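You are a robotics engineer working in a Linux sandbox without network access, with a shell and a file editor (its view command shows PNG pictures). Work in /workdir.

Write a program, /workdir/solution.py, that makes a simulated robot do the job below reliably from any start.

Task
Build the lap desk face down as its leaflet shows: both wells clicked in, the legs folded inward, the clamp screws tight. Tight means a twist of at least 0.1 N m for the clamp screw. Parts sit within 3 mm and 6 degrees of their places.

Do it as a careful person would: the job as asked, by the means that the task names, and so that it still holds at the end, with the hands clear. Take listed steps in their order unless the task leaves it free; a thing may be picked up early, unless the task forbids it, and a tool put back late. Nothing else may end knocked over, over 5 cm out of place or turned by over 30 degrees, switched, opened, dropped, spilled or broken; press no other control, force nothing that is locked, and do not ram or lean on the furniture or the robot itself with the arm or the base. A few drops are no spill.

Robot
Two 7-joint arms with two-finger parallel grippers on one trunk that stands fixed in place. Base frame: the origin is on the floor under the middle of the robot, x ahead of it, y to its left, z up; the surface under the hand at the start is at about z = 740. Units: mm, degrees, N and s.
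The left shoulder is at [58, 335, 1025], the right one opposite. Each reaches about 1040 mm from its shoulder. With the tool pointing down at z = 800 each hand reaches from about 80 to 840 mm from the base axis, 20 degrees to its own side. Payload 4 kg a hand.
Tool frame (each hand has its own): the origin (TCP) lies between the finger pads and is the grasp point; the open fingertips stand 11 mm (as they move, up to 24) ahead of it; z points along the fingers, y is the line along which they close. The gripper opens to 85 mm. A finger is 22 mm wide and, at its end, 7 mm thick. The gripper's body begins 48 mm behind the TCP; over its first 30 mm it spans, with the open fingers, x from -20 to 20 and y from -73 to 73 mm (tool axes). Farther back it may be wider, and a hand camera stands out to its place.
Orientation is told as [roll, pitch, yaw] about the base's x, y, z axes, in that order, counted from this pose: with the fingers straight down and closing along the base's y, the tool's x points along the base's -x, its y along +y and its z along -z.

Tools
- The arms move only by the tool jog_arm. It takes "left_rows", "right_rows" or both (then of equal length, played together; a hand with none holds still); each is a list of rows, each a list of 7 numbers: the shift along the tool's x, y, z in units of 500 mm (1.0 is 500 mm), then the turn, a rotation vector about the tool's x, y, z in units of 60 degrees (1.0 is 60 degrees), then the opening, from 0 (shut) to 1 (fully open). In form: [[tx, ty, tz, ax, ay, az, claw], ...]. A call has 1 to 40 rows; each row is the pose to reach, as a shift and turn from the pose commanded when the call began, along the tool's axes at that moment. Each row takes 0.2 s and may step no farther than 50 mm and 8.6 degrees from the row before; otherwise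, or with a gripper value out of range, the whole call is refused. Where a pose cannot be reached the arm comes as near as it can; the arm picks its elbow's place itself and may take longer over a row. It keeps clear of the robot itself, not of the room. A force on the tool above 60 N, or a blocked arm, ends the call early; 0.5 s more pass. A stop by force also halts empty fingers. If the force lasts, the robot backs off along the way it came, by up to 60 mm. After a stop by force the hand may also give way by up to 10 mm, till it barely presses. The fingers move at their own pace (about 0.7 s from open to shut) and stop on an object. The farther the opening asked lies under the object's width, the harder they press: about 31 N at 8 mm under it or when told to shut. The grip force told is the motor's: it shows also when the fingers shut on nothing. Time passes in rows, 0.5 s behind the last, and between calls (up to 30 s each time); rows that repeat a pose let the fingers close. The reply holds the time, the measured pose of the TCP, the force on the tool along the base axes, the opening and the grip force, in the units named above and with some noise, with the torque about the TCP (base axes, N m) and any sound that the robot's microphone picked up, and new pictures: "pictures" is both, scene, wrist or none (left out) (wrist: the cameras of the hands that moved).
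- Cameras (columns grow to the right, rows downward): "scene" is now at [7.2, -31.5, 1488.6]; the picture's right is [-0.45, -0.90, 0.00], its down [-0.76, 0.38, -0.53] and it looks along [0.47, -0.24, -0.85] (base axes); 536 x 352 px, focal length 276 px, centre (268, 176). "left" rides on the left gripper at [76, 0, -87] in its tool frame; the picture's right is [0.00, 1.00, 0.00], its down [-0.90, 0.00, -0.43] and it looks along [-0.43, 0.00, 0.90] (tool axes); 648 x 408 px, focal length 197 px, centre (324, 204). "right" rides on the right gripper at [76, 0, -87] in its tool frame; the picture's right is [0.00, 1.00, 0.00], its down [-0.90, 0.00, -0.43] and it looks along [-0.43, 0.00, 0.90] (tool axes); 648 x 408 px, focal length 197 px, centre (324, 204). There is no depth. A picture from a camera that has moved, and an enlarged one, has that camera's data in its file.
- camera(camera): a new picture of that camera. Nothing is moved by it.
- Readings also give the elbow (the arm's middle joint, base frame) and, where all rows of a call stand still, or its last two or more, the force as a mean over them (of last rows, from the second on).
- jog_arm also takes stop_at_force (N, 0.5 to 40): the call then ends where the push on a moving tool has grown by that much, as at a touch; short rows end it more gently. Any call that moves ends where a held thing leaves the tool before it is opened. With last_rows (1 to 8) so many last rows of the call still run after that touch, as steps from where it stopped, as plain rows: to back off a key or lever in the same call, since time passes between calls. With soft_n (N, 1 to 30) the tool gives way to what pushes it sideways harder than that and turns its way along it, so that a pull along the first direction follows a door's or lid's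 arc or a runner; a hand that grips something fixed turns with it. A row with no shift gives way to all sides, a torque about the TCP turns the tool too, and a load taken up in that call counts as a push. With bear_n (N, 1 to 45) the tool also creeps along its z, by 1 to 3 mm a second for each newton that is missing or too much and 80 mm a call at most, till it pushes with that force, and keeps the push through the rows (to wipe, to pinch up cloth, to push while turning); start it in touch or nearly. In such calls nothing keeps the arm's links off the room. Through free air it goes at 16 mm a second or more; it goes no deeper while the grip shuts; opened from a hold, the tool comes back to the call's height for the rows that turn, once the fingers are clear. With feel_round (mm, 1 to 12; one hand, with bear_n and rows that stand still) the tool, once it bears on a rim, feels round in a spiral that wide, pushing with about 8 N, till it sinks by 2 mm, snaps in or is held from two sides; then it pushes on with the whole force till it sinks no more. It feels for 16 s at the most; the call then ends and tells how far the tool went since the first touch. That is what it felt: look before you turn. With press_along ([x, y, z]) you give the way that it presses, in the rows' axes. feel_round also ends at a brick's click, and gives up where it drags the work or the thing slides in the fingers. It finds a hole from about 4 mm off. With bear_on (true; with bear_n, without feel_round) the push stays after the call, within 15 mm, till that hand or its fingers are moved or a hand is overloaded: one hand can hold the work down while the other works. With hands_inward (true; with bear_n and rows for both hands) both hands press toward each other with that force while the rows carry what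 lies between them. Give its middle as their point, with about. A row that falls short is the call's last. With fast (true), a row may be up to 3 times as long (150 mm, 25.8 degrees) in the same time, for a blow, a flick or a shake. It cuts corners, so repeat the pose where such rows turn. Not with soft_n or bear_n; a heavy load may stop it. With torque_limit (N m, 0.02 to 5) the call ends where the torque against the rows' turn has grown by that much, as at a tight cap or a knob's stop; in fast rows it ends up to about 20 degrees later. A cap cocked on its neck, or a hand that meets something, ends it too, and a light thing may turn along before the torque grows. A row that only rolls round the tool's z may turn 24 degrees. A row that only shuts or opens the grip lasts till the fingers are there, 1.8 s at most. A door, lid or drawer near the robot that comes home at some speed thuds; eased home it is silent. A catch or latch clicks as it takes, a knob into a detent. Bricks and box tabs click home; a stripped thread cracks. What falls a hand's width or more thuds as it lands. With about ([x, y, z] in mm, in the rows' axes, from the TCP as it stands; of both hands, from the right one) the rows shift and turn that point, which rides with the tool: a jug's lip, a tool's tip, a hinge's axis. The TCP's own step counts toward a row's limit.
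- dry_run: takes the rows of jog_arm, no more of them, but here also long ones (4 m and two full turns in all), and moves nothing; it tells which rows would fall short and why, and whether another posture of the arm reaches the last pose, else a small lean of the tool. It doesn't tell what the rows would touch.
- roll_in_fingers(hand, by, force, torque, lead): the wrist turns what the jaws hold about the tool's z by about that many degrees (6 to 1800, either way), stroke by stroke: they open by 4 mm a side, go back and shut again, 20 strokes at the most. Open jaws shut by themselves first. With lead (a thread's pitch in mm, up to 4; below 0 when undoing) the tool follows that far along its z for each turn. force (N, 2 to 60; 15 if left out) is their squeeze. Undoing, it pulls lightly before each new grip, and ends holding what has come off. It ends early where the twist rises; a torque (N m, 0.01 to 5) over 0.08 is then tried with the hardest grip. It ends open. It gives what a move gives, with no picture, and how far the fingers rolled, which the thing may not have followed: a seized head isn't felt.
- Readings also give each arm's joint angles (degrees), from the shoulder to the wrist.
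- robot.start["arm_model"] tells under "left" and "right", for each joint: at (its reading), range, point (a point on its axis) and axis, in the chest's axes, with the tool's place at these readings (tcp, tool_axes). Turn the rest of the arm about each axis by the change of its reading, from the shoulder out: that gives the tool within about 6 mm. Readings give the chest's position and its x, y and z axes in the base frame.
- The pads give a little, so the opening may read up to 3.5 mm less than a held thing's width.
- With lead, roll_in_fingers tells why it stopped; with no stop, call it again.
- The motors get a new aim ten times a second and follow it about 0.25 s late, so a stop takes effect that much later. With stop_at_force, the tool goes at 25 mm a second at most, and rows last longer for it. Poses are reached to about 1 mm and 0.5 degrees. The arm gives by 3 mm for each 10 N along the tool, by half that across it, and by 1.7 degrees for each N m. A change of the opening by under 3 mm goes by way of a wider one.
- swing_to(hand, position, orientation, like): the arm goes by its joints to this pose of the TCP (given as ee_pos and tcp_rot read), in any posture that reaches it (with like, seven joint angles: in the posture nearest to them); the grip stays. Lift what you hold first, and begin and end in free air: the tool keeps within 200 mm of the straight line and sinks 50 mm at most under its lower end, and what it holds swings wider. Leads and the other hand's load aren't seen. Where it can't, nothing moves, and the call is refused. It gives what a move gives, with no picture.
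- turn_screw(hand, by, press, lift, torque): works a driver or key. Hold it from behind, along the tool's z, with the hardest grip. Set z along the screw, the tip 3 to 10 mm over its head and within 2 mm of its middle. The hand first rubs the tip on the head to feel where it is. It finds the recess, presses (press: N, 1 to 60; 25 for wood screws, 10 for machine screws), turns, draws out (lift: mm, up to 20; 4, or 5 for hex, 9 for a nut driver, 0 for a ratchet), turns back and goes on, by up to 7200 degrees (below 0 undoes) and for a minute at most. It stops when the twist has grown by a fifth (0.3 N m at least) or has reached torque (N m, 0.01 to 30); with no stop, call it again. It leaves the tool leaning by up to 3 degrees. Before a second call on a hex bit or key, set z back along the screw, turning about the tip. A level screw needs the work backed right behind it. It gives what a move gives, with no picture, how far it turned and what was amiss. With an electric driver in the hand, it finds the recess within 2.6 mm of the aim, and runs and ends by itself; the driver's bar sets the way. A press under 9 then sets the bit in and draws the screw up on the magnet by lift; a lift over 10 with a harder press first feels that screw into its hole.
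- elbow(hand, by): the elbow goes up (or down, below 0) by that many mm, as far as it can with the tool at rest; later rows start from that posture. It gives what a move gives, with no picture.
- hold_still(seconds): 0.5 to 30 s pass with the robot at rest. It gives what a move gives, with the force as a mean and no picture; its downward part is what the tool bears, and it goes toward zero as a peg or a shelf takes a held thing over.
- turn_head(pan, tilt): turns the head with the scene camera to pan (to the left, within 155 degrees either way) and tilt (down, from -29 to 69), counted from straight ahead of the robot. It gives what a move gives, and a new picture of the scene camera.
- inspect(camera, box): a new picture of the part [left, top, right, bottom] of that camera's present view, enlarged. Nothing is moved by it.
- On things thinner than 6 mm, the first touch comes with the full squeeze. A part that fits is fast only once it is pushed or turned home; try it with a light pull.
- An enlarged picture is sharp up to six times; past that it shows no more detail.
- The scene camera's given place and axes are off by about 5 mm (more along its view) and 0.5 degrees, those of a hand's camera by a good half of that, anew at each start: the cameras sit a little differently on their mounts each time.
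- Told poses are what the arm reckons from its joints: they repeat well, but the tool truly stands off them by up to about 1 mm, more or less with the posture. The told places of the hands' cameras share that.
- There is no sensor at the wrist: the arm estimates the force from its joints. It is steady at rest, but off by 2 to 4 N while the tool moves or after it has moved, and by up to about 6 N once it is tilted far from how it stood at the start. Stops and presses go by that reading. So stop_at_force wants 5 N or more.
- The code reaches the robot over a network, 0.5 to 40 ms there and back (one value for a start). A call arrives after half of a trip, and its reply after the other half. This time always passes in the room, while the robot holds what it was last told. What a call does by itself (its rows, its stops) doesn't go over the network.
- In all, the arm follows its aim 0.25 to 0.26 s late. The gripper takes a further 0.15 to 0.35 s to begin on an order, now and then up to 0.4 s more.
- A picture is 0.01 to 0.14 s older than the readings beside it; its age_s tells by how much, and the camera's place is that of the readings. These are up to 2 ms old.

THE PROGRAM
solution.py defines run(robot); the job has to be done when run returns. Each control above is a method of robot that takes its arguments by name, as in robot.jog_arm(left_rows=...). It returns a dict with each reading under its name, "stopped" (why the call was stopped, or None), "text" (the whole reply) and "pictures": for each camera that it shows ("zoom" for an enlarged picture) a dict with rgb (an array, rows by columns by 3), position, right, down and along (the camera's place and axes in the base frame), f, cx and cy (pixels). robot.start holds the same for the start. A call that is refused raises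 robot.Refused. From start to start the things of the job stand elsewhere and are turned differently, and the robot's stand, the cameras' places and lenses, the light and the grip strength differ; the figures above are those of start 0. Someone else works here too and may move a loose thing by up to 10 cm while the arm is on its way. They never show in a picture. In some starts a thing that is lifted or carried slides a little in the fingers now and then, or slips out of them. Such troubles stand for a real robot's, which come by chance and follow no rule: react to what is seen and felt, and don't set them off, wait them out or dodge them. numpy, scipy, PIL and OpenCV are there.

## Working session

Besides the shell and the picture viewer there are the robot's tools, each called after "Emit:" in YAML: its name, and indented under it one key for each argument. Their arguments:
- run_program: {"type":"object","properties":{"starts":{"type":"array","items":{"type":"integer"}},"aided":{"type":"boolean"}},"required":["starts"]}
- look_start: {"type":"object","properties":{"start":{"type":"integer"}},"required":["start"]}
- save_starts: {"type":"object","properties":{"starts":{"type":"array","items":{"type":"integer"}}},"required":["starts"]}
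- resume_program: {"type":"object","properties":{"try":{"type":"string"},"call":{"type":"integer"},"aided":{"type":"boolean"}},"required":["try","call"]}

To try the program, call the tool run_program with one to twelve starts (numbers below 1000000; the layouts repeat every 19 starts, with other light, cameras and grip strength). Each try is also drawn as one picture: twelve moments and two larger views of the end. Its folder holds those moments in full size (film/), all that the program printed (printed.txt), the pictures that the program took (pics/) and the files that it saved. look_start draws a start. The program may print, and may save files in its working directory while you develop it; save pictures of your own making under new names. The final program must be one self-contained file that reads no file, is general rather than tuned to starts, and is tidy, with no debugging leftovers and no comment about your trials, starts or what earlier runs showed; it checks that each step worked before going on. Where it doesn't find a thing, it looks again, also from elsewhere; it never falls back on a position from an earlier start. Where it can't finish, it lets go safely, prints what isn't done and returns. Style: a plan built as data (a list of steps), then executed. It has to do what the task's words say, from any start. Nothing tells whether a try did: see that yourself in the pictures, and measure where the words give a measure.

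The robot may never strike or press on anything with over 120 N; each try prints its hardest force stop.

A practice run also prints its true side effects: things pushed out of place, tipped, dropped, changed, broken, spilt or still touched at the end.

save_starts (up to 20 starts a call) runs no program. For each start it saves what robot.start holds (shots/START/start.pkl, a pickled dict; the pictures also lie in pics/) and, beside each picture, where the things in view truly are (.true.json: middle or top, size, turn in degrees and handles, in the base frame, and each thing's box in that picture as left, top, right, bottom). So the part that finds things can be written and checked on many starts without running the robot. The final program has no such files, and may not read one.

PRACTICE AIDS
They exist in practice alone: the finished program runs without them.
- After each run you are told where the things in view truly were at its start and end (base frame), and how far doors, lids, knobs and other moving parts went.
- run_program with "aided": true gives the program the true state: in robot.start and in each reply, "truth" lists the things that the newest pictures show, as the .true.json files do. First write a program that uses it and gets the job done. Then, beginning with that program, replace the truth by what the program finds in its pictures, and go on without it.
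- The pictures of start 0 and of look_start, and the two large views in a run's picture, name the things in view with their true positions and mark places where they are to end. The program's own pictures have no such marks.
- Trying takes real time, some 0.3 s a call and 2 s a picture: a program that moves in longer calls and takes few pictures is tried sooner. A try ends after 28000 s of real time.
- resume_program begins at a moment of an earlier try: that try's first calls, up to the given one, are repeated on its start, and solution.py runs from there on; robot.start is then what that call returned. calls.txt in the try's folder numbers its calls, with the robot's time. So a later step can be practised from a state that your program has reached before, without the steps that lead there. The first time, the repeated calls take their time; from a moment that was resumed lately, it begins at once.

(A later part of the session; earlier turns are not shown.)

Emit:
run_program:
  starts: [57,58,59,60,61,62,63,64,65,66]
  aided: true

```text
start 57: the program ran to its end; ended at 639 s after 379 calls; force stops 0; side effects: none; picture: runs/039_start57/film.png
truly, at the start (base frame, mm): desk board middle [336.0, -109.0, 755.0], turned -94.0 degrees; folding leg middle [335.0, -434.0, 745.0], turned -115.0 degrees; folding leg middle [612.0, -415.0, 745.0], turned -103.0 degrees; leg clamp middle [389.0, 153.0, 744.0], turned 157.0 degrees; leg clamp middle [522.0, -94.0, 744.0], turned -7.0 degrees; leg clamp middle [507.0, 103.0, 744.0], turned 104.0 degrees; leg clamp middle [612.0, 143.0, 744.0], turned -54.0 degrees; clamp screw middle [465.0, 116.0, 751.0], turned 125.0 degrees; clamp screw middle [663.0, -279.0, 751.0], turned -66.0 degrees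; clamp screw middle [503.0, 0.0, 751.0], turned 69.0 degrees; clamp screw middle [627.0, -212.0, 751.0], turned 61.0 degrees; pen well middle [535.0, -247.0, 753.0], turned 98.0 degrees; crayon well middle [536.0, -169.0, 752.0], turned -85.0 degrees; bangle middle [525.0, 250.0, 747.0], turned 130.0 degrees; bangle middle [520.0, 345.0, 747.0], turned -150.0 degrees; bangle middle [620.0, 250.0, 747.0], turned -173.0 degrees
truly, at the end (base frame, mm): desk board middle [336.0, -109.0, 755.0], turned -94.0 degrees; folding leg middle [331.0, -189.0, 757.0], turned 86.0 degrees; folding leg middle [341.0, -29.0, 757.0], turned -93.0 degrees; leg clamp middle [293.0, 34.0, 767.0], turned -94.0 degrees; leg clamp middle [479.0, -126.0, 750.0], turned 13.0 degrees; leg clamp middle [276.0, -246.0, 767.0], turned -94.0 degrees; leg clamp middle [396.0, 27.0, 767.0], turned 86.0 degrees; clamp screw middle [501.0, -60.0, 744.0], turned 20.0 degrees; clamp screw middle [627.0, -212.0, 751.0], turned 61.0 degrees; pen well middle [331.0, -187.0, 757.0], turned 4.0 degrees; crayon well middle [341.0, -31.0, 756.0], turned 87.0 degrees; bangle middle [520.0, 345.0, 747.0], turned -150.0 degrees; bangle middle [525.0, 250.0, 747.0], turned 130.0 degrees
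fit leg 1: dropped on purpose
fit leg 2: dropped on purpose
fit clamp 4: dropped on purpose
fit clamp 4: the clamp is not where it was
fit clamp 4: the clamp is not where it was
fit clamp 4: no clamp is in sight and within reach
fit clamp 4: no clamp is in sight and within reach
fit clamp 4: no clamp is in sight and within reach
fit clamp 4: no clamp is in sight and within reach
fit clamp 4: no clamp is in sight and within reach
Not done: fit clamp 4, put in screw 1, tighten screw 1, put in screw 2, tighten screw 2, put in screw 3, tighten screw 3, put in screw 4, tighten screw 4, check pen well, check crayon well
sim 639 real 509 cpu 83

start 58: the program ran to its end; ended at 676 s after 385 calls; force stops 0; side effects: none; picture: runs/039_start58/film.png
truly, at the start (base frame, mm): desk board middle [332.0, -60.0, 755.0], turned -92.0 degrees; folding leg middle [312.0, -347.0, 745.0], turned -81.0 degrees; folding leg middle [568.0, -359.0, 745.0], turned -79.0 degrees; leg clamp middle [477.0, 76.0, 744.0], turned -98.0 degrees; leg clamp middle [366.0, 140.0, 744.0], turned 1.0 degrees; leg clamp middle [498.0, -9.0, 744.0], turned 27.0 degrees; leg clamp middle [521.0, -77.0, 744.0], turned -170.0 degrees; clamp screw middle [569.0, 197.0, 751.0], turned 87.0 degrees; clamp screw middle [612.0, -99.0, 751.0], turned -65.0 degrees; clamp screw middle [503.0, 204.0, 751.0], turned 24.0 degrees; clamp screw middle [638.0, -248.0, 751.0], turned -19.0 degrees; pen well middle [527.0, -168.0, 753.0], turned -102.0 degrees; crayon well middle [621.0, -178.0, 752.0], turned -4.0 degrees; bangle middle [525.0, 300.0, 747.0], turned 130.0 degrees; bangle middle [620.0, 300.0, 747.0], turned -173.0 degrees; bangle middle [520.0, 395.0, 747.0], turned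 -150.0 degrees
truly, at the end (base frame, mm): desk board middle [331.0, -60.0, 755.0], turned -92.0 degrees; folding leg middle [335.0, 20.0, 757.0], turned -92.0 degrees; folding leg middle [328.0, -140.0, 757.0], turned 88.0 degrees; leg clamp middle [389.0, 78.0, 767.0], turned 87.0 degrees; leg clamp middle [285.0, 82.0, 767.0], turned -92.0 degrees; leg clamp middle [378.0, -202.0, 767.0], turned 88.0 degrees; leg clamp middle [274.0, -198.0, 767.0], turned 87.0 degrees; clamp screw middle [389.0, 91.0, 771.0], turned -5.0 degrees; clamp screw middle [273.0, -210.0, 771.0], turned -156.0 degrees; clamp screw middle [377.0, -214.0, 771.0], turned -112.0 degrees; pen well middle [328.0, -138.0, 757.0], turned 165.0 degrees; crayon well middle [334.0, 18.0, 756.0], turned 88.0 degrees; bangle middle [520.0, 395.0, 747.0], turned -150.0 degrees; bangle middle [525.0, 300.0, 747.0], turned 130.0 degrees
fit leg 1: dropped on purpose
fit leg 1: something is in the way of the leg
fit clamp 4: dropped on purpose
sim 676 real 535 cpu 52

start 59: the program ran to its end; ended at 584 s after 340 calls; force stops 0; side effects: none; picture: runs/039_start59/film.png
truly, at the start (base frame, mm): desk board middle [395.0, -67.0, 755.0], turned -86.0 degrees; folding leg middle [371.0, -367.0, 745.0], turned -17.0 degrees; folding leg middle [646.0, -328.0, 745.0], turned -102.0 degrees; leg clamp middle [509.0, 207.0, 744.0], turned 163.0 degrees; leg clamp middle [556.0, -63.0, 744.0], turned -3.0 degrees; leg clamp middle [452.0, 193.0, 744.0], turned -83.0 degrees; leg clamp middle [633.0, -148.0, 744.0], turned -98.0 degrees; clamp screw middle [487.0, 139.0, 751.0], turned -144.0 degrees; clamp screw middle [586.0, -134.0, 751.0], turned -74.0 degrees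; clamp screw middle [540.0, -133.0, 751.0], turned 105.0 degrees; clamp screw middle [574.0, 155.0, 751.0], turned -174.0 degrees; pen well middle [571.0, -200.0, 753.0], turned -89.0 degrees; crayon well middle [712.0, -138.0, 752.0], turned 79.0 degrees; bangle middle [575.0, 300.0, 747.0], turned 130.0 degrees; screw holder middle [620.0, 50.0, 746.0], turned -90.0 degrees; bangle middle [670.0, 300.0, 747.0], turned -173.0 degrees
truly, at the end (base frame, mm): desk board middle [395.0, -67.0, 755.0], turned -86.0 degrees; folding leg middle [389.0, 13.0, 757.0], turned -86.0 degrees; folding leg middle [401.0, -147.0, 757.0], turned 94.0 degrees; leg clamp middle [332.0, 68.0, 767.0], turned -86.0 degrees; leg clamp middle [457.0, -203.0, 767.0], turned -86.0 degrees; leg clamp middle [436.0, 76.0, 767.0], turned 94.0 degrees; leg clamp middle [573.0, -189.0, 750.0], turned -148.0 degrees; clamp screw middle [586.0, -134.0, 751.0], turned -74.0 degrees; clamp screw middle [540.0, -133.0, 751.0], turned 105.0 degrees; clamp screw middle [574.0, 155.0, 751.0], turned -174.0 degrees; pen well middle [401.0, -145.0, 757.0], turned -174.0 degrees; crayon well middle [389.0, 11.0, 756.0], turned -86.0 degrees; bangle middle [570.0, 395.0, 747.0], turned -150.0 degrees; bangle middle [575.0, 300.0, 747.0], turned 130.0 degrees
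fit leg 1: dropped on purpose
fit clamp 4: dropped on purpose
fit clamp 4: the clamp is not where it was
fit clamp 4: the clamp is not where it was
fit clamp 4: no clamp is in sight and within reach
fit clamp 4: no clamp is in sight and within reach
fit clamp 4: no clamp is in sight and within reach
fit clamp 4: no clamp is in sight and within reach
fit clamp 4: no clamp is in sight and within reach
Not done: fit clamp 4, put in screw 1, tighten screw 1, put in screw 2, tighten screw 2, put in screw 3, tighten screw 3, put in screw 4, tighten screw 4, check pen well, check crayon well
sim 584 real 474 cpu 76

start 60: the program ran to its end; ended at 653 s after 376 calls; force stops 0; side effects: none; picture: runs/039_start60/film.png
truly, at the start (base frame, mm): desk board middle [388.0, -45.0, 755.0], turned -95.0 degrees; folding leg middle [378.0, -321.0, 745.0], turned -88.0 degrees; folding leg middle [600.0, -388.0, 745.0], turned -136.0 degrees; leg clamp middle [552.0, 67.0, 744.0], turned -37.0 degrees; leg clamp middle [704.0, -116.0, 744.0], turned -155.0 degrees; leg clamp middle [691.0, -240.0, 744.0], turned 106.0 degrees; leg clamp middle [479.0, 226.0, 744.0], turned 164.0 degrees; clamp screw middle [659.0, -59.0, 751.0], turned -45.0 degrees; clamp screw middle [535.0, 128.0, 751.0], turned 50.0 degrees; clamp screw middle [617.0, -161.0, 751.0], turned -71.0 degrees; clamp screw middle [553.0, 202.0, 751.0], turned 69.0 degrees; pen well middle [564.0, -205.0, 753.0], turned 84.0 degrees; crayon well middle [603.0, -111.0, 752.0], turned -101.0 degrees; bangle middle [575.0, 300.0, 747.0], turned 130.0 degrees; bangle middle [570.0, 395.0, 747.0], turned -150.0 degrees; bangle middle [670.0, 300.0, 747.0], turned -173.0 degrees
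truly, at the end (base frame, mm): desk board middle [388.0, -45.0, 755.0], turned -95.0 degrees; folding leg middle [395.0, 35.0, 757.0], turned -95.0 degrees; folding leg middle [383.0, -125.0, 757.0], turned 85.0 degrees; leg clamp middle [452.0, 91.0, 767.0], turned 85.0 degrees; leg clamp middle [325.0, -180.0, 767.0], turned -95.0 degrees; leg clamp middle [429.0, -188.0, 767.0], turned 85.0 degrees; leg clamp middle [348.0, 99.0, 767.0], turned -95.0 degrees; clamp screw middle [324.0, -192.0, 771.0], turned -139.0 degrees; clamp screw middle [349.0, 112.0, 771.0], turned -44.0 degrees; clamp screw middle [427.0, -201.0, 771.0], turned 100.0 degrees; clamp screw middle [453.0, 103.0, 771.0], turned -27.0 degrees; pen well middle [382.0, -122.0, 757.0], turned -10.0 degrees; crayon well middle [395.0, 33.0, 756.0], turned 85.0 degrees; bangle middle [570.0, 395.0, 747.0], turned -150.0 degrees; bangle middle [575.0, 300.0, 747.0], turned 130.0 degrees
fit leg 1: dropped on purpose
fit clamp 3: dropped on purpose
put in screw 4: dropped on purpose
sim 653 real 516 cpu 39

start 61: the program ran to its end; ended at 641 s after 374 calls; force stops 0; side effects: none; picture: runs/039_start61/film.png
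truly, at the start (base frame, mm): desk board middle [444.0, -87.0, 755.0], turned -94.0 degrees; folding leg middle [444.0, -391.0, 745.0], turned -12.0 degrees; folding leg middle [685.0, -285.0, 745.0], turned -7.0 degrees; leg clamp middle [460.0, 170.0, 744.0], turned 47.0 degrees; leg clamp middle [606.0, 38.0, 744.0], turned 160.0 degrees; leg clamp middle [679.0, 208.0, 744.0], turned 174.0 degrees; leg clamp middle [615.0, -21.0, 744.0], turned 6.0 degrees; clamp screw middle [544.0, 152.0, 751.0], turned 139.0 degrees; clamp screw middle [643.0, 144.0, 751.0], turned 99.0 degrees; clamp screw middle [679.0, -66.0, 751.0], turned 154.0 degrees; clamp screw middle [569.0, 211.0, 751.0], turned 39.0 degrees; pen well middle [730.0, -138.0, 753.0], turned -8.0 degrees; crayon well middle [633.0, -128.0, 752.0], turned 57.0 degrees; bangle middle [625.0, 300.0, 747.0], turned 130.0 degrees; bangle middle [620.0, 395.0, 747.0], turned -150.0 degrees; screw holder middle [670.0, 50.0, 746.0], turned -90.0 degrees
truly, at the end (base frame, mm): desk board middle [444.0, -88.0, 755.0], turned -94.0 degrees; folding leg middle [438.0, -167.0, 757.0], turned 86.0 degrees; folding leg middle [450.0, -8.0, 757.0], turned -94.0 degrees; leg clamp middle [403.0, 55.0, 767.0], turned -94.0 degrees; leg clamp middle [382.0, -224.0, 767.0], turned -94.0 degrees; leg clamp middle [506.0, 48.0, 767.0], turned -94.0 degrees; leg clamp middle [485.0, -231.0, 767.0], turned -94.0 degrees; clamp screw middle [381.0, -236.0, 771.0], turned 4.0 degrees; clamp screw middle [484.0, -244.0, 771.0], turned 144.0 degrees; pen well middle [438.0, -166.0, 757.0], turned -102.0 degrees; crayon well middle [449.0, -10.0, 756.0], turned -94.0 degrees
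fit leg 1: dropped on purpose
fit leg 2: dropped on purpose
put in screw 4: dropped on purpose
sim 641 real 509 cpu 48

start 62: the program ran to its end; ended at 297 s after 162 calls; force stops 0; side effects: none; picture: runs/039_start62/film.png
truly, at the start (base frame, mm): desk board middle [356.0, -44.0, 755.0], turned -90.0 degrees; folding leg middle [323.0, -337.0, 745.0], turned -105.0 degrees; folding leg middle [605.0, -357.0, 745.0], turned -80.0 degrees; leg clamp middle [410.0, 186.0, 744.0], turned -119.0 degrees; leg clamp middle [517.0, -13.0, 744.0], turned -178.0 degrees; leg clamp middle [679.0, 167.0, 744.0], turned 172.0 degrees; leg clamp middle [498.0, 52.0, 744.0], turned -106.0 degrees; clamp screw middle [614.0, -143.0, 751.0], turned -45.0 degrees; clamp screw middle [494.0, -145.0, 751.0], turned -49.0 degrees; clamp screw middle [520.0, 143.0, 751.0], turned 162.0 degrees; clamp screw middle [593.0, -58.0, 751.0], turned -30.0 degrees; pen well middle [548.0, -192.0, 753.0], turned 96.0 degrees; crayon well middle [665.0, -196.0, 752.0], turned 12.0 degrees; bangle middle [525.0, 300.0, 747.0], turned 130.0 degrees; bangle middle [520.0, 395.0, 747.0], turned -150.0 degrees; bangle middle [620.0, 300.0, 747.0], turned -173.0 degrees
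truly, at the end (base frame, mm): desk board middle [356.0, -44.0, 755.0], turned -90.0 degrees; folding leg middle [323.0, -337.0, 745.0], turned -105.0 degrees; folding leg middle [605.0, -357.0, 745.0], turned -80.0 degrees; leg clamp middle [410.0, 186.0, 744.0], turned -119.0 degrees; leg clamp middle [517.0, -13.0, 744.0], turned -178.0 degrees; leg clamp middle [679.0, 167.0, 744.0], turned 172.0 degrees; leg clamp middle [498.0, 52.0, 744.0], turned -106.0 degrees; clamp screw middle [614.0, -143.0, 751.0], turned -45.0 degrees; clamp screw middle [494.0, -145.0, 751.0], turned -49.0 degrees; clamp screw middle [520.0, 143.0, 751.0], turned 162.0 degrees; clamp screw middle [593.0, -58.0, 751.0], turned -30.0 degrees; pen well middle [369.0, -121.0, 761.0], turned 13.0 degrees; crayon well middle [665.0, -196.0, 752.0], turned 12.0 degrees; bangle middle [520.0, 395.0, 747.0], turned -150.0 degrees; bangle middle [525.0, 300.0, 747.0], turned 130.0 degrees
fit pen well: the pen well slipped out of the fingers
fit pen well: the pen well is not where it was
fit pen well: no pen well is in sight and within reach
fit pen well: no pen well is in sight and within reach
fit pen well: no pen well is in sight and within reach
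fit pen well: no pen well is in sight and within reach
fit pen well: no pen well is in sight and within reach
fit pen well: no pen well is in sight and within reach
Not done: fit pen well, fit crayon well, fit leg 1, fit leg 2, fit clamp 1, fit clamp 2, fit clamp 3, fit clamp 4, put in screw 1, tighten screw 1, put in screw 2, tighten screw 2, put in screw 3, tighten screw 3, put in screw 4, tighten screw 4, check pen well, check crayon well
sim 296 real 260 cpu 80

start 63: the program ran to its end; ended at 634 s after 367 calls; force stops 0; side effects: none; picture: runs/039_start63/film.png
truly, at the start (base frame, mm): desk board middle [385.0, -98.0, 755.0], turned -94.0 degrees; folding leg middle [357.0, -420.0, 745.0], turned 2.0 degrees; folding leg middle [644.0, -389.0, 745.0], turned 100.0 degrees; leg clamp middle [759.0, 62.0, 744.0], turned -5.0 degrees; leg clamp middle [560.0, 40.0, 744.0], turned 29.0 degrees; leg clamp middle [638.0, 126.0, 744.0], turned -36.0 degrees; leg clamp middle [549.0, -115.0, 744.0], turned -109.0 degrees; clamp screw middle [463.0, 107.0, 751.0], turned 154.0 degrees; clamp screw middle [376.0, -296.0, 751.0], turned 0.0 degrees; pen well middle [570.0, -208.0, 753.0], turned 100.0 degrees; crayon well middle [477.0, -447.0, 752.0], turned 165.0 degrees; screw holder middle [620.0, 0.0, 746.0], turned -90.0 degrees; bangle middle [575.0, 250.0, 747.0], turned 130.0 degrees; assembly screwdriver middle [694.0, -54.0, 755.0], turned -86.0 degrees; bangle middle [670.0, 250.0, 747.0], turned -173.0 degrees
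truly, at the end (base frame, mm): desk board middle [384.0, -98.0, 755.0], turned -94.0 degrees; folding leg middle [379.0, -178.0, 757.0], turned 86.0 degrees; folding leg middle [390.0, -18.0, 757.0], turned -94.0 degrees; leg clamp middle [427.0, -241.0, 767.0], turned -94.0 degrees; leg clamp middle [445.0, 38.0, 767.0], turned -94.0 degrees; leg clamp middle [342.0, 45.0, 767.0], turned 86.0 degrees; leg clamp middle [323.0, -234.0, 767.0], turned 86.0 degrees; clamp screw middle [342.0, 58.0, 771.0], turned 61.0 degrees; clamp screw middle [426.0, -253.0, 771.0], turned -94.0 degrees; pen well middle [379.0, -176.0, 757.0], turned 6.0 degrees; crayon well middle [389.0, -20.0, 756.0], turned -94.0 degrees; bangle middle [570.0, 345.0, 747.0], turned -150.0 degrees
fit leg 1: dropped on purpose
fit leg 2: dropped on purpose
fit clamp 2: the fingers did not get the clamp
sim 634 real 482 cpu 43

start 64: the program ran to its end; ended at 818 s after 447 calls; force stops 0; side effects: none; picture: runs/039_start64/film.png
truly, at the start (base frame, mm): desk board middle [344.0, -26.0, 755.0], turned -91.0 degrees; folding leg middle [334.0, -359.0, 745.0], turned -162.0 degrees; folding leg middle [549.0, -385.0, 745.0], turned -45.0 degrees; leg clamp middle [517.0, 91.0, 744.0], turned 9.0 degrees; leg clamp middle [512.0, -13.0, 744.0], turned 132.0 degrees; leg clamp middle [644.0, 176.0, 744.0], turned 2.0 degrees; leg clamp middle [587.0, -211.0, 744.0], turned -19.0 degrees; clamp screw middle [467.0, 235.0, 751.0], turned -81.0 degrees; clamp screw middle [647.0, -136.0, 751.0], turned -36.0 degrees; clamp screw middle [530.0, 187.0, 751.0], turned -162.0 degrees; clamp screw middle [493.0, 32.0, 751.0], turned -52.0 degrees; pen well middle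 [510.0, -230.0, 753.0], turned -81.0 degrees; crayon well middle [541.0, -124.0, 752.0], turned -89.0 degrees; screw holder middle [570.0, 50.0, 746.0], turned -90.0 degrees; bangle middle [525.0, 300.0, 747.0], turned 130.0 degrees; bangle middle [620.0, 300.0, 747.0], turned -173.0 degrees
truly, at the end (base frame, mm): desk board middle [343.0, -26.0, 755.0], turned -91.0 degrees; folding leg middle [344.0, 54.0, 757.0], turned -92.0 degrees; folding leg middle [341.0, -106.0, 757.0], turned 89.0 degrees; leg clamp middle [294.0, 115.0, 767.0], turned 89.0 degrees; leg clamp middle [287.0, -165.0, 767.0], turned -91.0 degrees; leg clamp middle [398.0, 113.0, 767.0], turned -91.0 degrees; leg clamp middle [392.0, -167.0, 767.0], turned 89.0 degrees; clamp screw middle [392.0, -180.0, 771.0], turned -77.0 degrees; clamp screw middle [288.0, -178.0, 771.0], turned 162.0 degrees; clamp screw middle [294.0, 128.0, 771.0], turned 106.0 degrees; clamp screw middle [398.0, 125.0, 771.0], turned -143.0 degrees; pen well middle [341.0, -104.0, 757.0], turned -172.0 degrees; crayon well middle [345.0, 52.0, 756.0], turned 89.0 degrees; bangle middle [520.0, 395.0, 747.0], turned -150.0 degrees; bangle middle [525.0, 300.0, 747.0], turned 130.0 degrees
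fit leg 1: dropped on purpose
fit leg 2: dropped on purpose
put in screw 1: the screw is not where it was
put in screw 3: dropped on purpose
sim 818 real 597 cpu 55

start 65: the program ran to its end; ended at 814 s after 467 calls; force stops 0; side effects: none; picture: runs/039_start65/film.png
truly, at the start (base frame, mm): desk board middle [350.0, -74.0, 755.0], turned -93.0 degrees; folding leg middle [335.0, -352.0, 745.0], turned -102.0 degrees; folding leg middle [547.0, -404.0, 745.0], turned -85.0 degrees; leg clamp middle [560.0, 167.0, 744.0], turned 56.0 degrees; leg clamp middle [648.0, -140.0, 744.0], turned -104.0 degrees; leg clamp middle [567.0, -48.0, 744.0], turned 28.0 degrees; leg clamp middle [507.0, 77.0, 744.0], turned 123.0 degrees; clamp screw middle [399.0, 226.0, 751.0], turned -33.0 degrees; clamp screw middle [644.0, 156.0, 751.0], turned -63.0 degrees; clamp screw middle [580.0, -183.0, 751.0], turned 111.0 degrees; clamp screw middle [463.0, 213.0, 751.0], turned -84.0 degrees; pen well middle [563.0, -250.0, 753.0], turned -39.0 degrees; crayon well middle [561.0, -120.0, 752.0], turned -79.0 degrees; screw holder middle [570.0, 50.0, 746.0], turned -90.0 degrees; assembly screwdriver middle [646.0, 26.0, 755.0], turned -91.0 degrees; bangle middle [525.0, 300.0, 747.0], turned 130.0 degrees
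truly, at the end (base frame, mm): desk board middle [350.0, -74.0, 755.0], turned -93.0 degrees; folding leg middle [363.0, 5.0, 757.0], turned -93.0 degrees; folding leg middle [345.0, -154.0, 757.0], turned 87.0 degrees; leg clamp middle [306.0, 69.0, 767.0], turned -93.0 degrees; leg clamp middle [394.0, -217.0, 767.0], turned -94.0 degrees; leg clamp middle [290.0, -211.0, 767.0], turned 87.0 degrees; leg clamp middle [410.0, 63.0, 767.0], turned -93.0 degrees; clamp screw middle [307.0, 81.0, 771.0], turned -126.0 degrees; clamp screw middle [644.0, 156.0, 751.0], turned -63.0 degrees; clamp screw middle [580.0, -183.0, 751.0], turned 111.0 degrees; clamp screw middle [417.0, 19.0, 756.0], turned -29.0 degrees; pen well middle [345.0, -152.0, 757.0], turned -131.0 degrees; crayon well middle [354.0, 4.0, 756.0], turned 87.0 degrees; bangle middle [520.0, 395.0, 747.0], turned -150.0 degrees; bangle middle [525.0, 300.0, 747.0], turned 130.0 degrees
put in screw 2: dropped on purpose
put in screw 2: something is in the way of the screw
put in screw 2: something is in the way of the screw
put in screw 2: something is in the way of the screw
put in screw 2: the fingers did not get the screw
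put in screw 2: something is in the way of the screw
put in screw 2: something is in the way of the screw
put in screw 2: the fingers did not get the screw
Not done: put in screw 2, tighten screw 2, put in screw 3, tighten screw 3, put in screw 4, tighten screw 4, check pen well, check crayon well
sim 814 real 604 cpu 69

start 66: the program ran to its end; ended at 390 s after 216 calls; force stops 0; side effects: none; picture: runs/039_start66/film.png
truly, at the start (base frame, mm): desk board middle [387.0, -99.0, 755.0], turned -91.0 degrees; folding leg middle [360.0, -364.0, 745.0], turned -86.0 degrees; folding leg middle [567.0, -431.0, 745.0], turned -83.0 degrees; leg clamp middle [698.0, 134.0, 744.0], turned -161.0 degrees; leg clamp middle [632.0, -209.0, 744.0], turned 9.0 degrees; leg clamp middle [508.0, 134.0, 744.0], turned -56.0 degrees; leg clamp middle [770.0, -148.0, 744.0], turned 163.0 degrees; clamp screw middle [529.0, -75.0, 751.0], turned -89.0 degrees; clamp screw middle [574.0, 180.0, 751.0], turned 86.0 degrees; clamp screw middle [528.0, 33.0, 751.0], turned 25.0 degrees; clamp screw middle [572.0, -56.0, 751.0], turned 17.0 degrees; pen well middle [605.0, -287.0, 753.0], turned 127.0 degrees; crayon well middle [588.0, -128.0, 752.0], turned 25.0 degrees; bangle middle [575.0, 250.0, 747.0], turned 130.0 degrees; bangle middle [570.0, 345.0, 747.0], turned -150.0 degrees; bangle middle [670.0, 250.0, 747.0], turned -173.0 degrees
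truly, at the end (base frame, mm): desk board middle [387.0, -99.0, 755.0], turned -91.0 degrees; folding leg middle [360.0, -364.0, 745.0], turned -86.0 degrees; folding leg middle [567.0, -431.0, 745.0], turned -83.0 degrees; leg clamp middle [698.0, 134.0, 744.0], turned -161.0 degrees; leg clamp middle [632.0, -209.0, 744.0], turned 9.0 degrees; leg clamp middle [508.0, 134.0, 744.0], turned -56.0 degrees; leg clamp middle [770.0, -148.0, 744.0], turned 163.0 degrees; clamp screw middle [522.0, -64.0, 744.0], turned 5.0 degrees; clamp screw middle [528.0, 33.0, 751.0], turned 25.0 degrees; clamp screw middle [581.0, -47.0, 744.0], turned -10.0 degrees; pen well middle [387.0, -177.0, 757.0], turned 38.0 degrees; crayon well middle [571.0, -101.0, 755.0], turned 172.0 degrees; bangle middle [570.0, 345.0, 747.0], turned -150.0 degrees
fit pen well: the pen well is not where it was
fit crayon well: dropped on purpose
fit crayon well: the crayon well is not where it was
fit crayon well: the crayon well is not where it was
fit crayon well: the crayon well is not where it was
fit crayon well: the crayon well is not where it was
fit crayon well: the crayon well is not where it was
fit crayon well: no crayon well is in sight and within reach
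fit crayon well: no crayon well is in sight and within reach
Not done: fit crayon well, fit leg 1, fit leg 2, fit clamp 1, fit clamp 2, fit clamp 3, fit clamp 4, put in screw 1, tighten screw 1, put in screw 2, tighten screw 2, put in screw 3, tighten screw 3, put in screw 4, tighten screw 4, check pen well, check crayon well
sim 390 real 331 cpu 83
```

```bash
cd /workdir; grep -B12 -m1 "slipped out" runs/039_start62/log.txt | cut -c1-200; grep -A60 -m1 "slipped out" runs/039_start62/log.txt | grep -E "loose|truth|SEE|chose" | sed -E "s/\('(screw|LYING|clamp|leg|g leg)'[^)]*\),? ?//g" | cut -c1-200 | head -18; echo; grep -E "check_seat leg|   truth|!! pick" runs/039_start65/log.txt | sed -E "s/\('(LYING|clamp|board)'[^)]*\),? ?//g" | cut -c1-220 | head -12
```

```text
  42.3 #24    chose right [ 549.29 -192.61  740.      1.      0.      0.  ] [ 549.29 -192.61  775.12 -164.     -0.      0.  ] 60
  42.3 #24 == pick right  
  54.3 #25    r swing   p[548.8, -192.6, 820.4] r[0.0, -0.2, -164.2] F[-0.2, 0.1, 0.0] T-0.23 g85.1/0.1 q3,7=-1.2,-0.6 ey-265
  55.4 #26    r jog_a 3x[0.0, -0.0, 0.0, 0.0, 0.0, 0.0, 85.0]  p[549.0, -192.6, 820.8] r[0.0, -0.1, -164.2] F[0.3, -0.2, -0.4] T-0.2 g85.1/0.0 q3,7=-1.2,-0.7 ey-264
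  56.7 #27    r jog_a 2x[0.0, 0.0, 0.0, 0.0, 0.0, 0.0, 60.0]  p[549.0, -192.6, 820.8] r[0.0, -0.1, -164.2] F[0.2, -0.4, -0.4] T-0.2 g60.5/0.1 q3,7=-1.2,-0.7 ey-264
  56.7 #28 SEE 004 see_loose pen well s0.95 mid[ 548.32 -191.85  753.01] ypr[1. 0. 0.] d[-0.97  0.76 -0.24] TRUE [548, -192, 753] y96 t0
  57.7 #29    r jog_a 2x[-0.7, -1.0, 10.2, -0.0, -0.0, -0.0, 60.0]  p[548.5, -192.0, 811.3] r[0.0, -0.1, -164.2] F[-2.4, -0.5, -1.8] T-0.1 g60.0/0.1 q3,7=-1.2,-0.8 ey-263
  60.2 #30    r jog_a 10x[-0.0, 0.0, 36.0, -0.0, 0.0, -0.0, 60.0] {'stop_at_force': 7} p[548.2, -192.1, 775.0] r[0.0, -0.2, -164.2] F[-1.3, 0.5, 0.2] T0.01 g60.0/0.0 q3,7=-1.1,-0.8 ey-258
  62.0 #31    r jog_a 2x[0.0, 0.0, 0.0, 0.0, 0.0, 0.0, 0.0]  p[548.2, -192.1, 775.0] r[0.0, -0.2, -164.2] F[-1.3, 0.4, 0.2] T-0.01 g46.4/37.8 q3,7=-1.1,-0.8 ey-258
  63.6 #32    r jog_a 5x[0.0, 0.0, -46.0, -0.0, 0.0, -0.0, 0.0]  p[548.3, -192.1, 821.2] r[0.0, -0.1, -164.2] F[-1.8, -0.4, -0.4] T-0.1 g46.4/37.4 q3,7=-1.3,-0.8 ey-264
  63.6 #32 == insert pen well
  69.9 #33    r swing   p[356.0, -120.9, 823.9] r[0.0, 0.0, 104.8] F[-0.8, 0.2, 1.0] T-0.11 g0.0/30.5 q3,7=1.6,-108.8 ey-220 stopped (right hand): the held thing left the tool; the commanded pose is n
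  69.9 #33 !! insert the pen well slipped out of the fingers
  83.0 #42    loose [), ), ('crayo', 666, -197, 740, 12, np.float64(0.94)), ('pen w', 368, -121, 752, 0, np.float64(0.14)), ), ), ), ), ), ), ), )]
  83.0 #42    truth [('board', 356, -44, 755, 0), (' well', 369, -121, 761, 23), (' well', 665, -196, 752, 0)]
 101.3 #45 SEE 005 see_board board s0.99 mid[355.82 -44.1  746.01] ypr[-90.13  -0.03   0.  ] d[-0.16  0.02  0.01] TRUE [356, -44, 755] y-90 t0
 101.3 #46 SEE 006 check_seat pen well s0.07 mid[ 355.63 -121.46  756.19] ypr[-90.13  -0.04   0.01] d[-0.01  0.33 -0.01] TRUE [369, -121, 761] y13 t23
 101.3 #46 SEE 007 check_seat pen well s0.29 mid[ 360.34 -122.79  756.24] ypr[-90.13  -0.14  -0.04] d[ 4.7  -1.    0.04] TRUE [369, -121, 761] y13 t23
 101.3 #46    chose right [ 368.46 -121.06  752.      0.02    0.      0.  ] [ 368.46 -121.06  787.12 -149.98   -0.      0.  ] 60
 110.4 #50 SEE 008 see_loose pen well s0.39 mid[ 367.58 -121.06  765.25] ypr[0.02 0.   0.  ] d[-0.87  0.01  0.  ] TRUE [369, -121, 761] y13 t23
 110.4 #50 SEE 009 see_loose pen well s0.40 mid[ 367.97 -120.97  766.87] ypr[ 0.02  0.49 -2.44] d[-0.48  0.09  1.51] TRUE [369, -121, 761] y13 t23
 110.4 #50 SEE 010 see_loose pen well s0.40 mid[ 367.97 -120.97  766.87] ypr[ 0.02  0.5  -2.44] d[-0.48  5.09  1.51] TRUE [369, -121, 761] y13 t23
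 110.4 #50 SEE 011 see_loose pen well s0.40 mid[ 367.98 -120.97  766.87] ypr[ 0.02  0.32 -2.43] d[-0.48 -4.91  1.51] TRUE [369, -121, 761] y13 t23
 110.4 #50 SEE 012 see_loose pen well s0.41 mid[ 367.97 -120.97  766.83] ypr[ 0.02  0.36 -2.38] d[4.51 0.1  1.48] TRUE [369, -121, 761] y13 t23
 110.4 #50 SEE 013 see_loose pen well s0.41 mid[ 367.97 -120.97  766.83] ypr[ 0.02  0.37 -2.39] d[4.51 5.1  1.48] TRUE [369, -121, 761] y13 t23
 110.4 #50 SEE 014 see_loose pen well s0.41 mid[ 367.97 -120.97  766.84] ypr[ 0.02  0.34 -2.37] d[ 4.51 -4.9   1.48] TRUE [369, -121, 761] y13 t23
 110.4 #50 SEE 015 see_loose pen well s0.40 mid[ 367.98 -120.97  766.87] ypr[ 0.02  0.32 -2.43] d[-5.48  0.09  1.51] TRUE [369, -121, 761] y13 t23
 110.4 #50 SEE 016 see_loose pen well s0.40 mid[ 367.97 -120.98  766.87] ypr[ 0.02  0.5  -2.44] d[-5.48  5.09  1.51] TRUE [369, -121, 761] y13 t23
 110.4 #50 SEE 017 see_loose pen well s0.41 mid[ 367.97 -120.97  766.86] ypr[ 0.02  0.37 -2.42] d[-5.48 -4.9   1.5 ] TRUE [369, -121, 761] y13 t23
 110.4 #50 !! see_loose the pen well is not where it was
 141.3 #69 SEE 018 calibrate_hand board s0.92 mid[355.92 -43.94 746.26] ypr[-90.2   -0.    -0.07] d[-0.07  0.18  4.77] TRUE [356, -44, 755] y-90 t0

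  40.9 #23    truth 
 145.2 #81 == check_seat leg 1
 147.6 #85 SEE 021 check_seat leg s0.73 mid[356.05   5.73 756.56] ypr[-93.3    0.18  -0.13] d[ 1.04 -0.04 -0.36] TRUE [355, 6, 757] y-93 t0
 147.6 #85 SEE 022 check_seat leg s0.74 mid[356.07   5.73 756.56] ypr[-93.31   0.18  -0.14] d[ 1.06 -0.04 -0.36] TRUE [355, 6, 757] y-93 t0
 180.9 #103 == check_seat leg 2
 183.3 #107 SEE 027 check_seat leg s0.75 mid[ 344.32 -154.26  756.51] ypr[87.03 -0.13  0.11] d[-0.48 -0.22 -0.27] TRUE [345, -154, 757] y86 t0
 183.3 #107 SEE 028 check_seat leg s0.75 mid[ 344.32 -154.26  756.51] ypr[87.03 -0.13  0.11] d[-0.48 -0.22 -0.27] TRUE [345, -154, 757] y86 t0
 397.9 #233    truth [('screw', 580, -183, 751, 0), ('screw', 417, 15, 756, 80)]
 472.7 #263 !! pick something is in the way of the screw
 532.7 #307    truth [('screw', 644, 156, 751, 0), ('screw', 417, 15, 756, 80)]
 551.4 #314 !! pick something is in the way of the screw
 559.7 #324    truth [('screw', 644, 156, 751, 0), ('screw', 417, 15, 756, 80)]
```

```bash
cd /workdir && cat > st9.py <<'E'
"st9.py RUN: close looks at parts that are truly raised or tilted"
import re,sys,glob,itertools,numpy as np
np.set_printoptions(precision=0,suppress=True,linewidth=220)
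def nums(s): return np.array([float(x) for x in re.findall(r'-?\d+\.?\d*',s)])
Z={'leg':745,'clamp':744,'screw':751,'LYING':751,'pen well':753,'crayon well':752}
for d in sorted(glob.glob(f'runs/{sys.argv[1]}_*')):
    M=[m for l in open(d+'/log.txt') if (m:=re.search(r'#(\d+) SEE (\d+) see_loose (.*) s(\S+) mid\[(.*?)\] ypr\[(.*?)\] d\[(.*?)\] ?(.*)',l))]
    for k,g in itertools.groupby(M,lambda m:m[1]):
        g=list(g);t=nums(g[0][8])
        if not len(t): continue
        if t[2]>Z[g[0][3]]+1 or max(nums(m[5])[2] for m in g)>Z[g[0][3]]+2:
            b=max(g,key=lambda m:float(m[4]))
            f=lambda m:f"{m[2]} {m[3]} s{m[4]} err{nums(m[5])-t[:3]} tilt{np.hypot(*nums(m[6])[1:]):.0f}"
            print(d[14:],f(g[0]),'| best',f(b) if b is not g[0] else '=','| true z',t[2],'t',t[4])
E
python3 st9.py 039 | grep -v "^65"
```

```text
57 020 leg s0.74 err[-0.  0. -1.] tilt0 | best 021 leg s0.75 err[-0.  0. -1.] tilt0 | true z 757.0 t 0.0
57 042 leg s0.77 err[1. 0. 0.] tilt6 | best 043 leg s0.80 err[ 1. -0. -1.] tilt6 | true z 754.0 t 6.0
57 083 clamp s0.19 err[-6. 12. -6.] tilt0 | best = | true z 750.0 t 90.0
57 087 clamp s0.17 err[ -8. -11.  -6.] tilt0 | best = | true z 750.0 t 90.0
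58 020 leg s0.48 err[1. 7. 3.] tilt8 | best 021 leg s0.81 err[-0.  0. -1.] tilt11 | true z 764.0 t 12.0
58 036 leg s0.87 err[ 1.  1. -1.] tilt12 | best = | true z 764.0 t 12.0
58 082 clamp s0.96 err[1. 0. 0.] tilt0 | best = | true z 744.0 t 0.0
59 020 leg s0.57 err[-2.  1. -9.] tilt1 | best 021 leg s0.83 err[-1.  0. -1.] tilt8 | true z 766.0 t 9.0
59 067 clamp s0.29 err[ 4. -7. -6.] tilt0 | best = | true z 750.0 t 90.0
59 074 clamp s0.31 err[-9.  0. -6.] tilt0 | best = | true z 750.0 t 90.0
60 020 leg s0.76 err[-0. -0. -0.] tilt8 | best 021 leg s0.78 err[-0. -0. -1.] tilt9 | true z 766.0 t 9.0
60 058 clamp s0.73 err[1. 1. 1.] tilt14 | best 062 clamp s0.79 err[0. 0. 0.] tilt16 | true z 762.0 t 16.0
61 020 leg s0.76 err[ 0. -1. -0.] tilt0 | best 021 leg s0.77 err[ 0. -1. -0.] tilt0 | true z 757.0 t 0.0
61 039 leg s0.66 err[ 0. -4. -0.] tilt6 | best 040 leg s0.87 err[ 1. -1. -1.] tilt6 | true z 764.0 t 7.0
62 008 pen well s0.39 err[-1. -0.  4.] tilt0 | best 012 pen well s0.41 err[-1.  0.  6.] tilt2 | true z 761.0 t 23.0
63 020 leg s0.36 err[ 2. -3.  6.] tilt12 | best 021 leg s0.66 err[ 1. -2. -0.] tilt7 | true z 752.0 t 6.0
63 043 leg s0.57 err[-0. -3.  2.] tilt10 | best 044 leg s0.83 err[ 0.  0. -1.] tilt9 | true z 758.0 t 9.0
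64 020 leg s0.66 err[ 0.  1. -1.] tilt12 | best 022 leg s0.88 err[ 1.  1. -1.] tilt12 | true z 763.0 t 12.0
64 040 leg s0.56 err[-3. -2. -0.] tilt3 | best 041 leg s0.81 err[ 1. -1. -1.] tilt4 | true z 751.0 t 4.0
64 106 screw s0.23 err[3. 8. 6.] tilt0 | best 108 LYING s0.62 err[1. 0. 1.] tilt3 | true z 756.0 t 80.0
66 015 crayon well s0.48 err[ 5. -7. -3.] tilt0 | best = | true z 755.0 t 110.0
66 022 crayon well s0.38 err[ 0.  3. -3.] tilt0 | best = | true z 755.0 t 110.0
66 023 crayon well s0.46 err[ 1.  4. -3.] tilt0 | best = | true z 755.0 t 110.0
66 024 crayon well s0.47 err[ 1.  1. -3.] tilt0 | best = | true z 755.0 t 110.0
66 028 crayon well s0.38 err[  3. -24.  -3.] tilt0 | best = | true z 755.0 t 110.0
```

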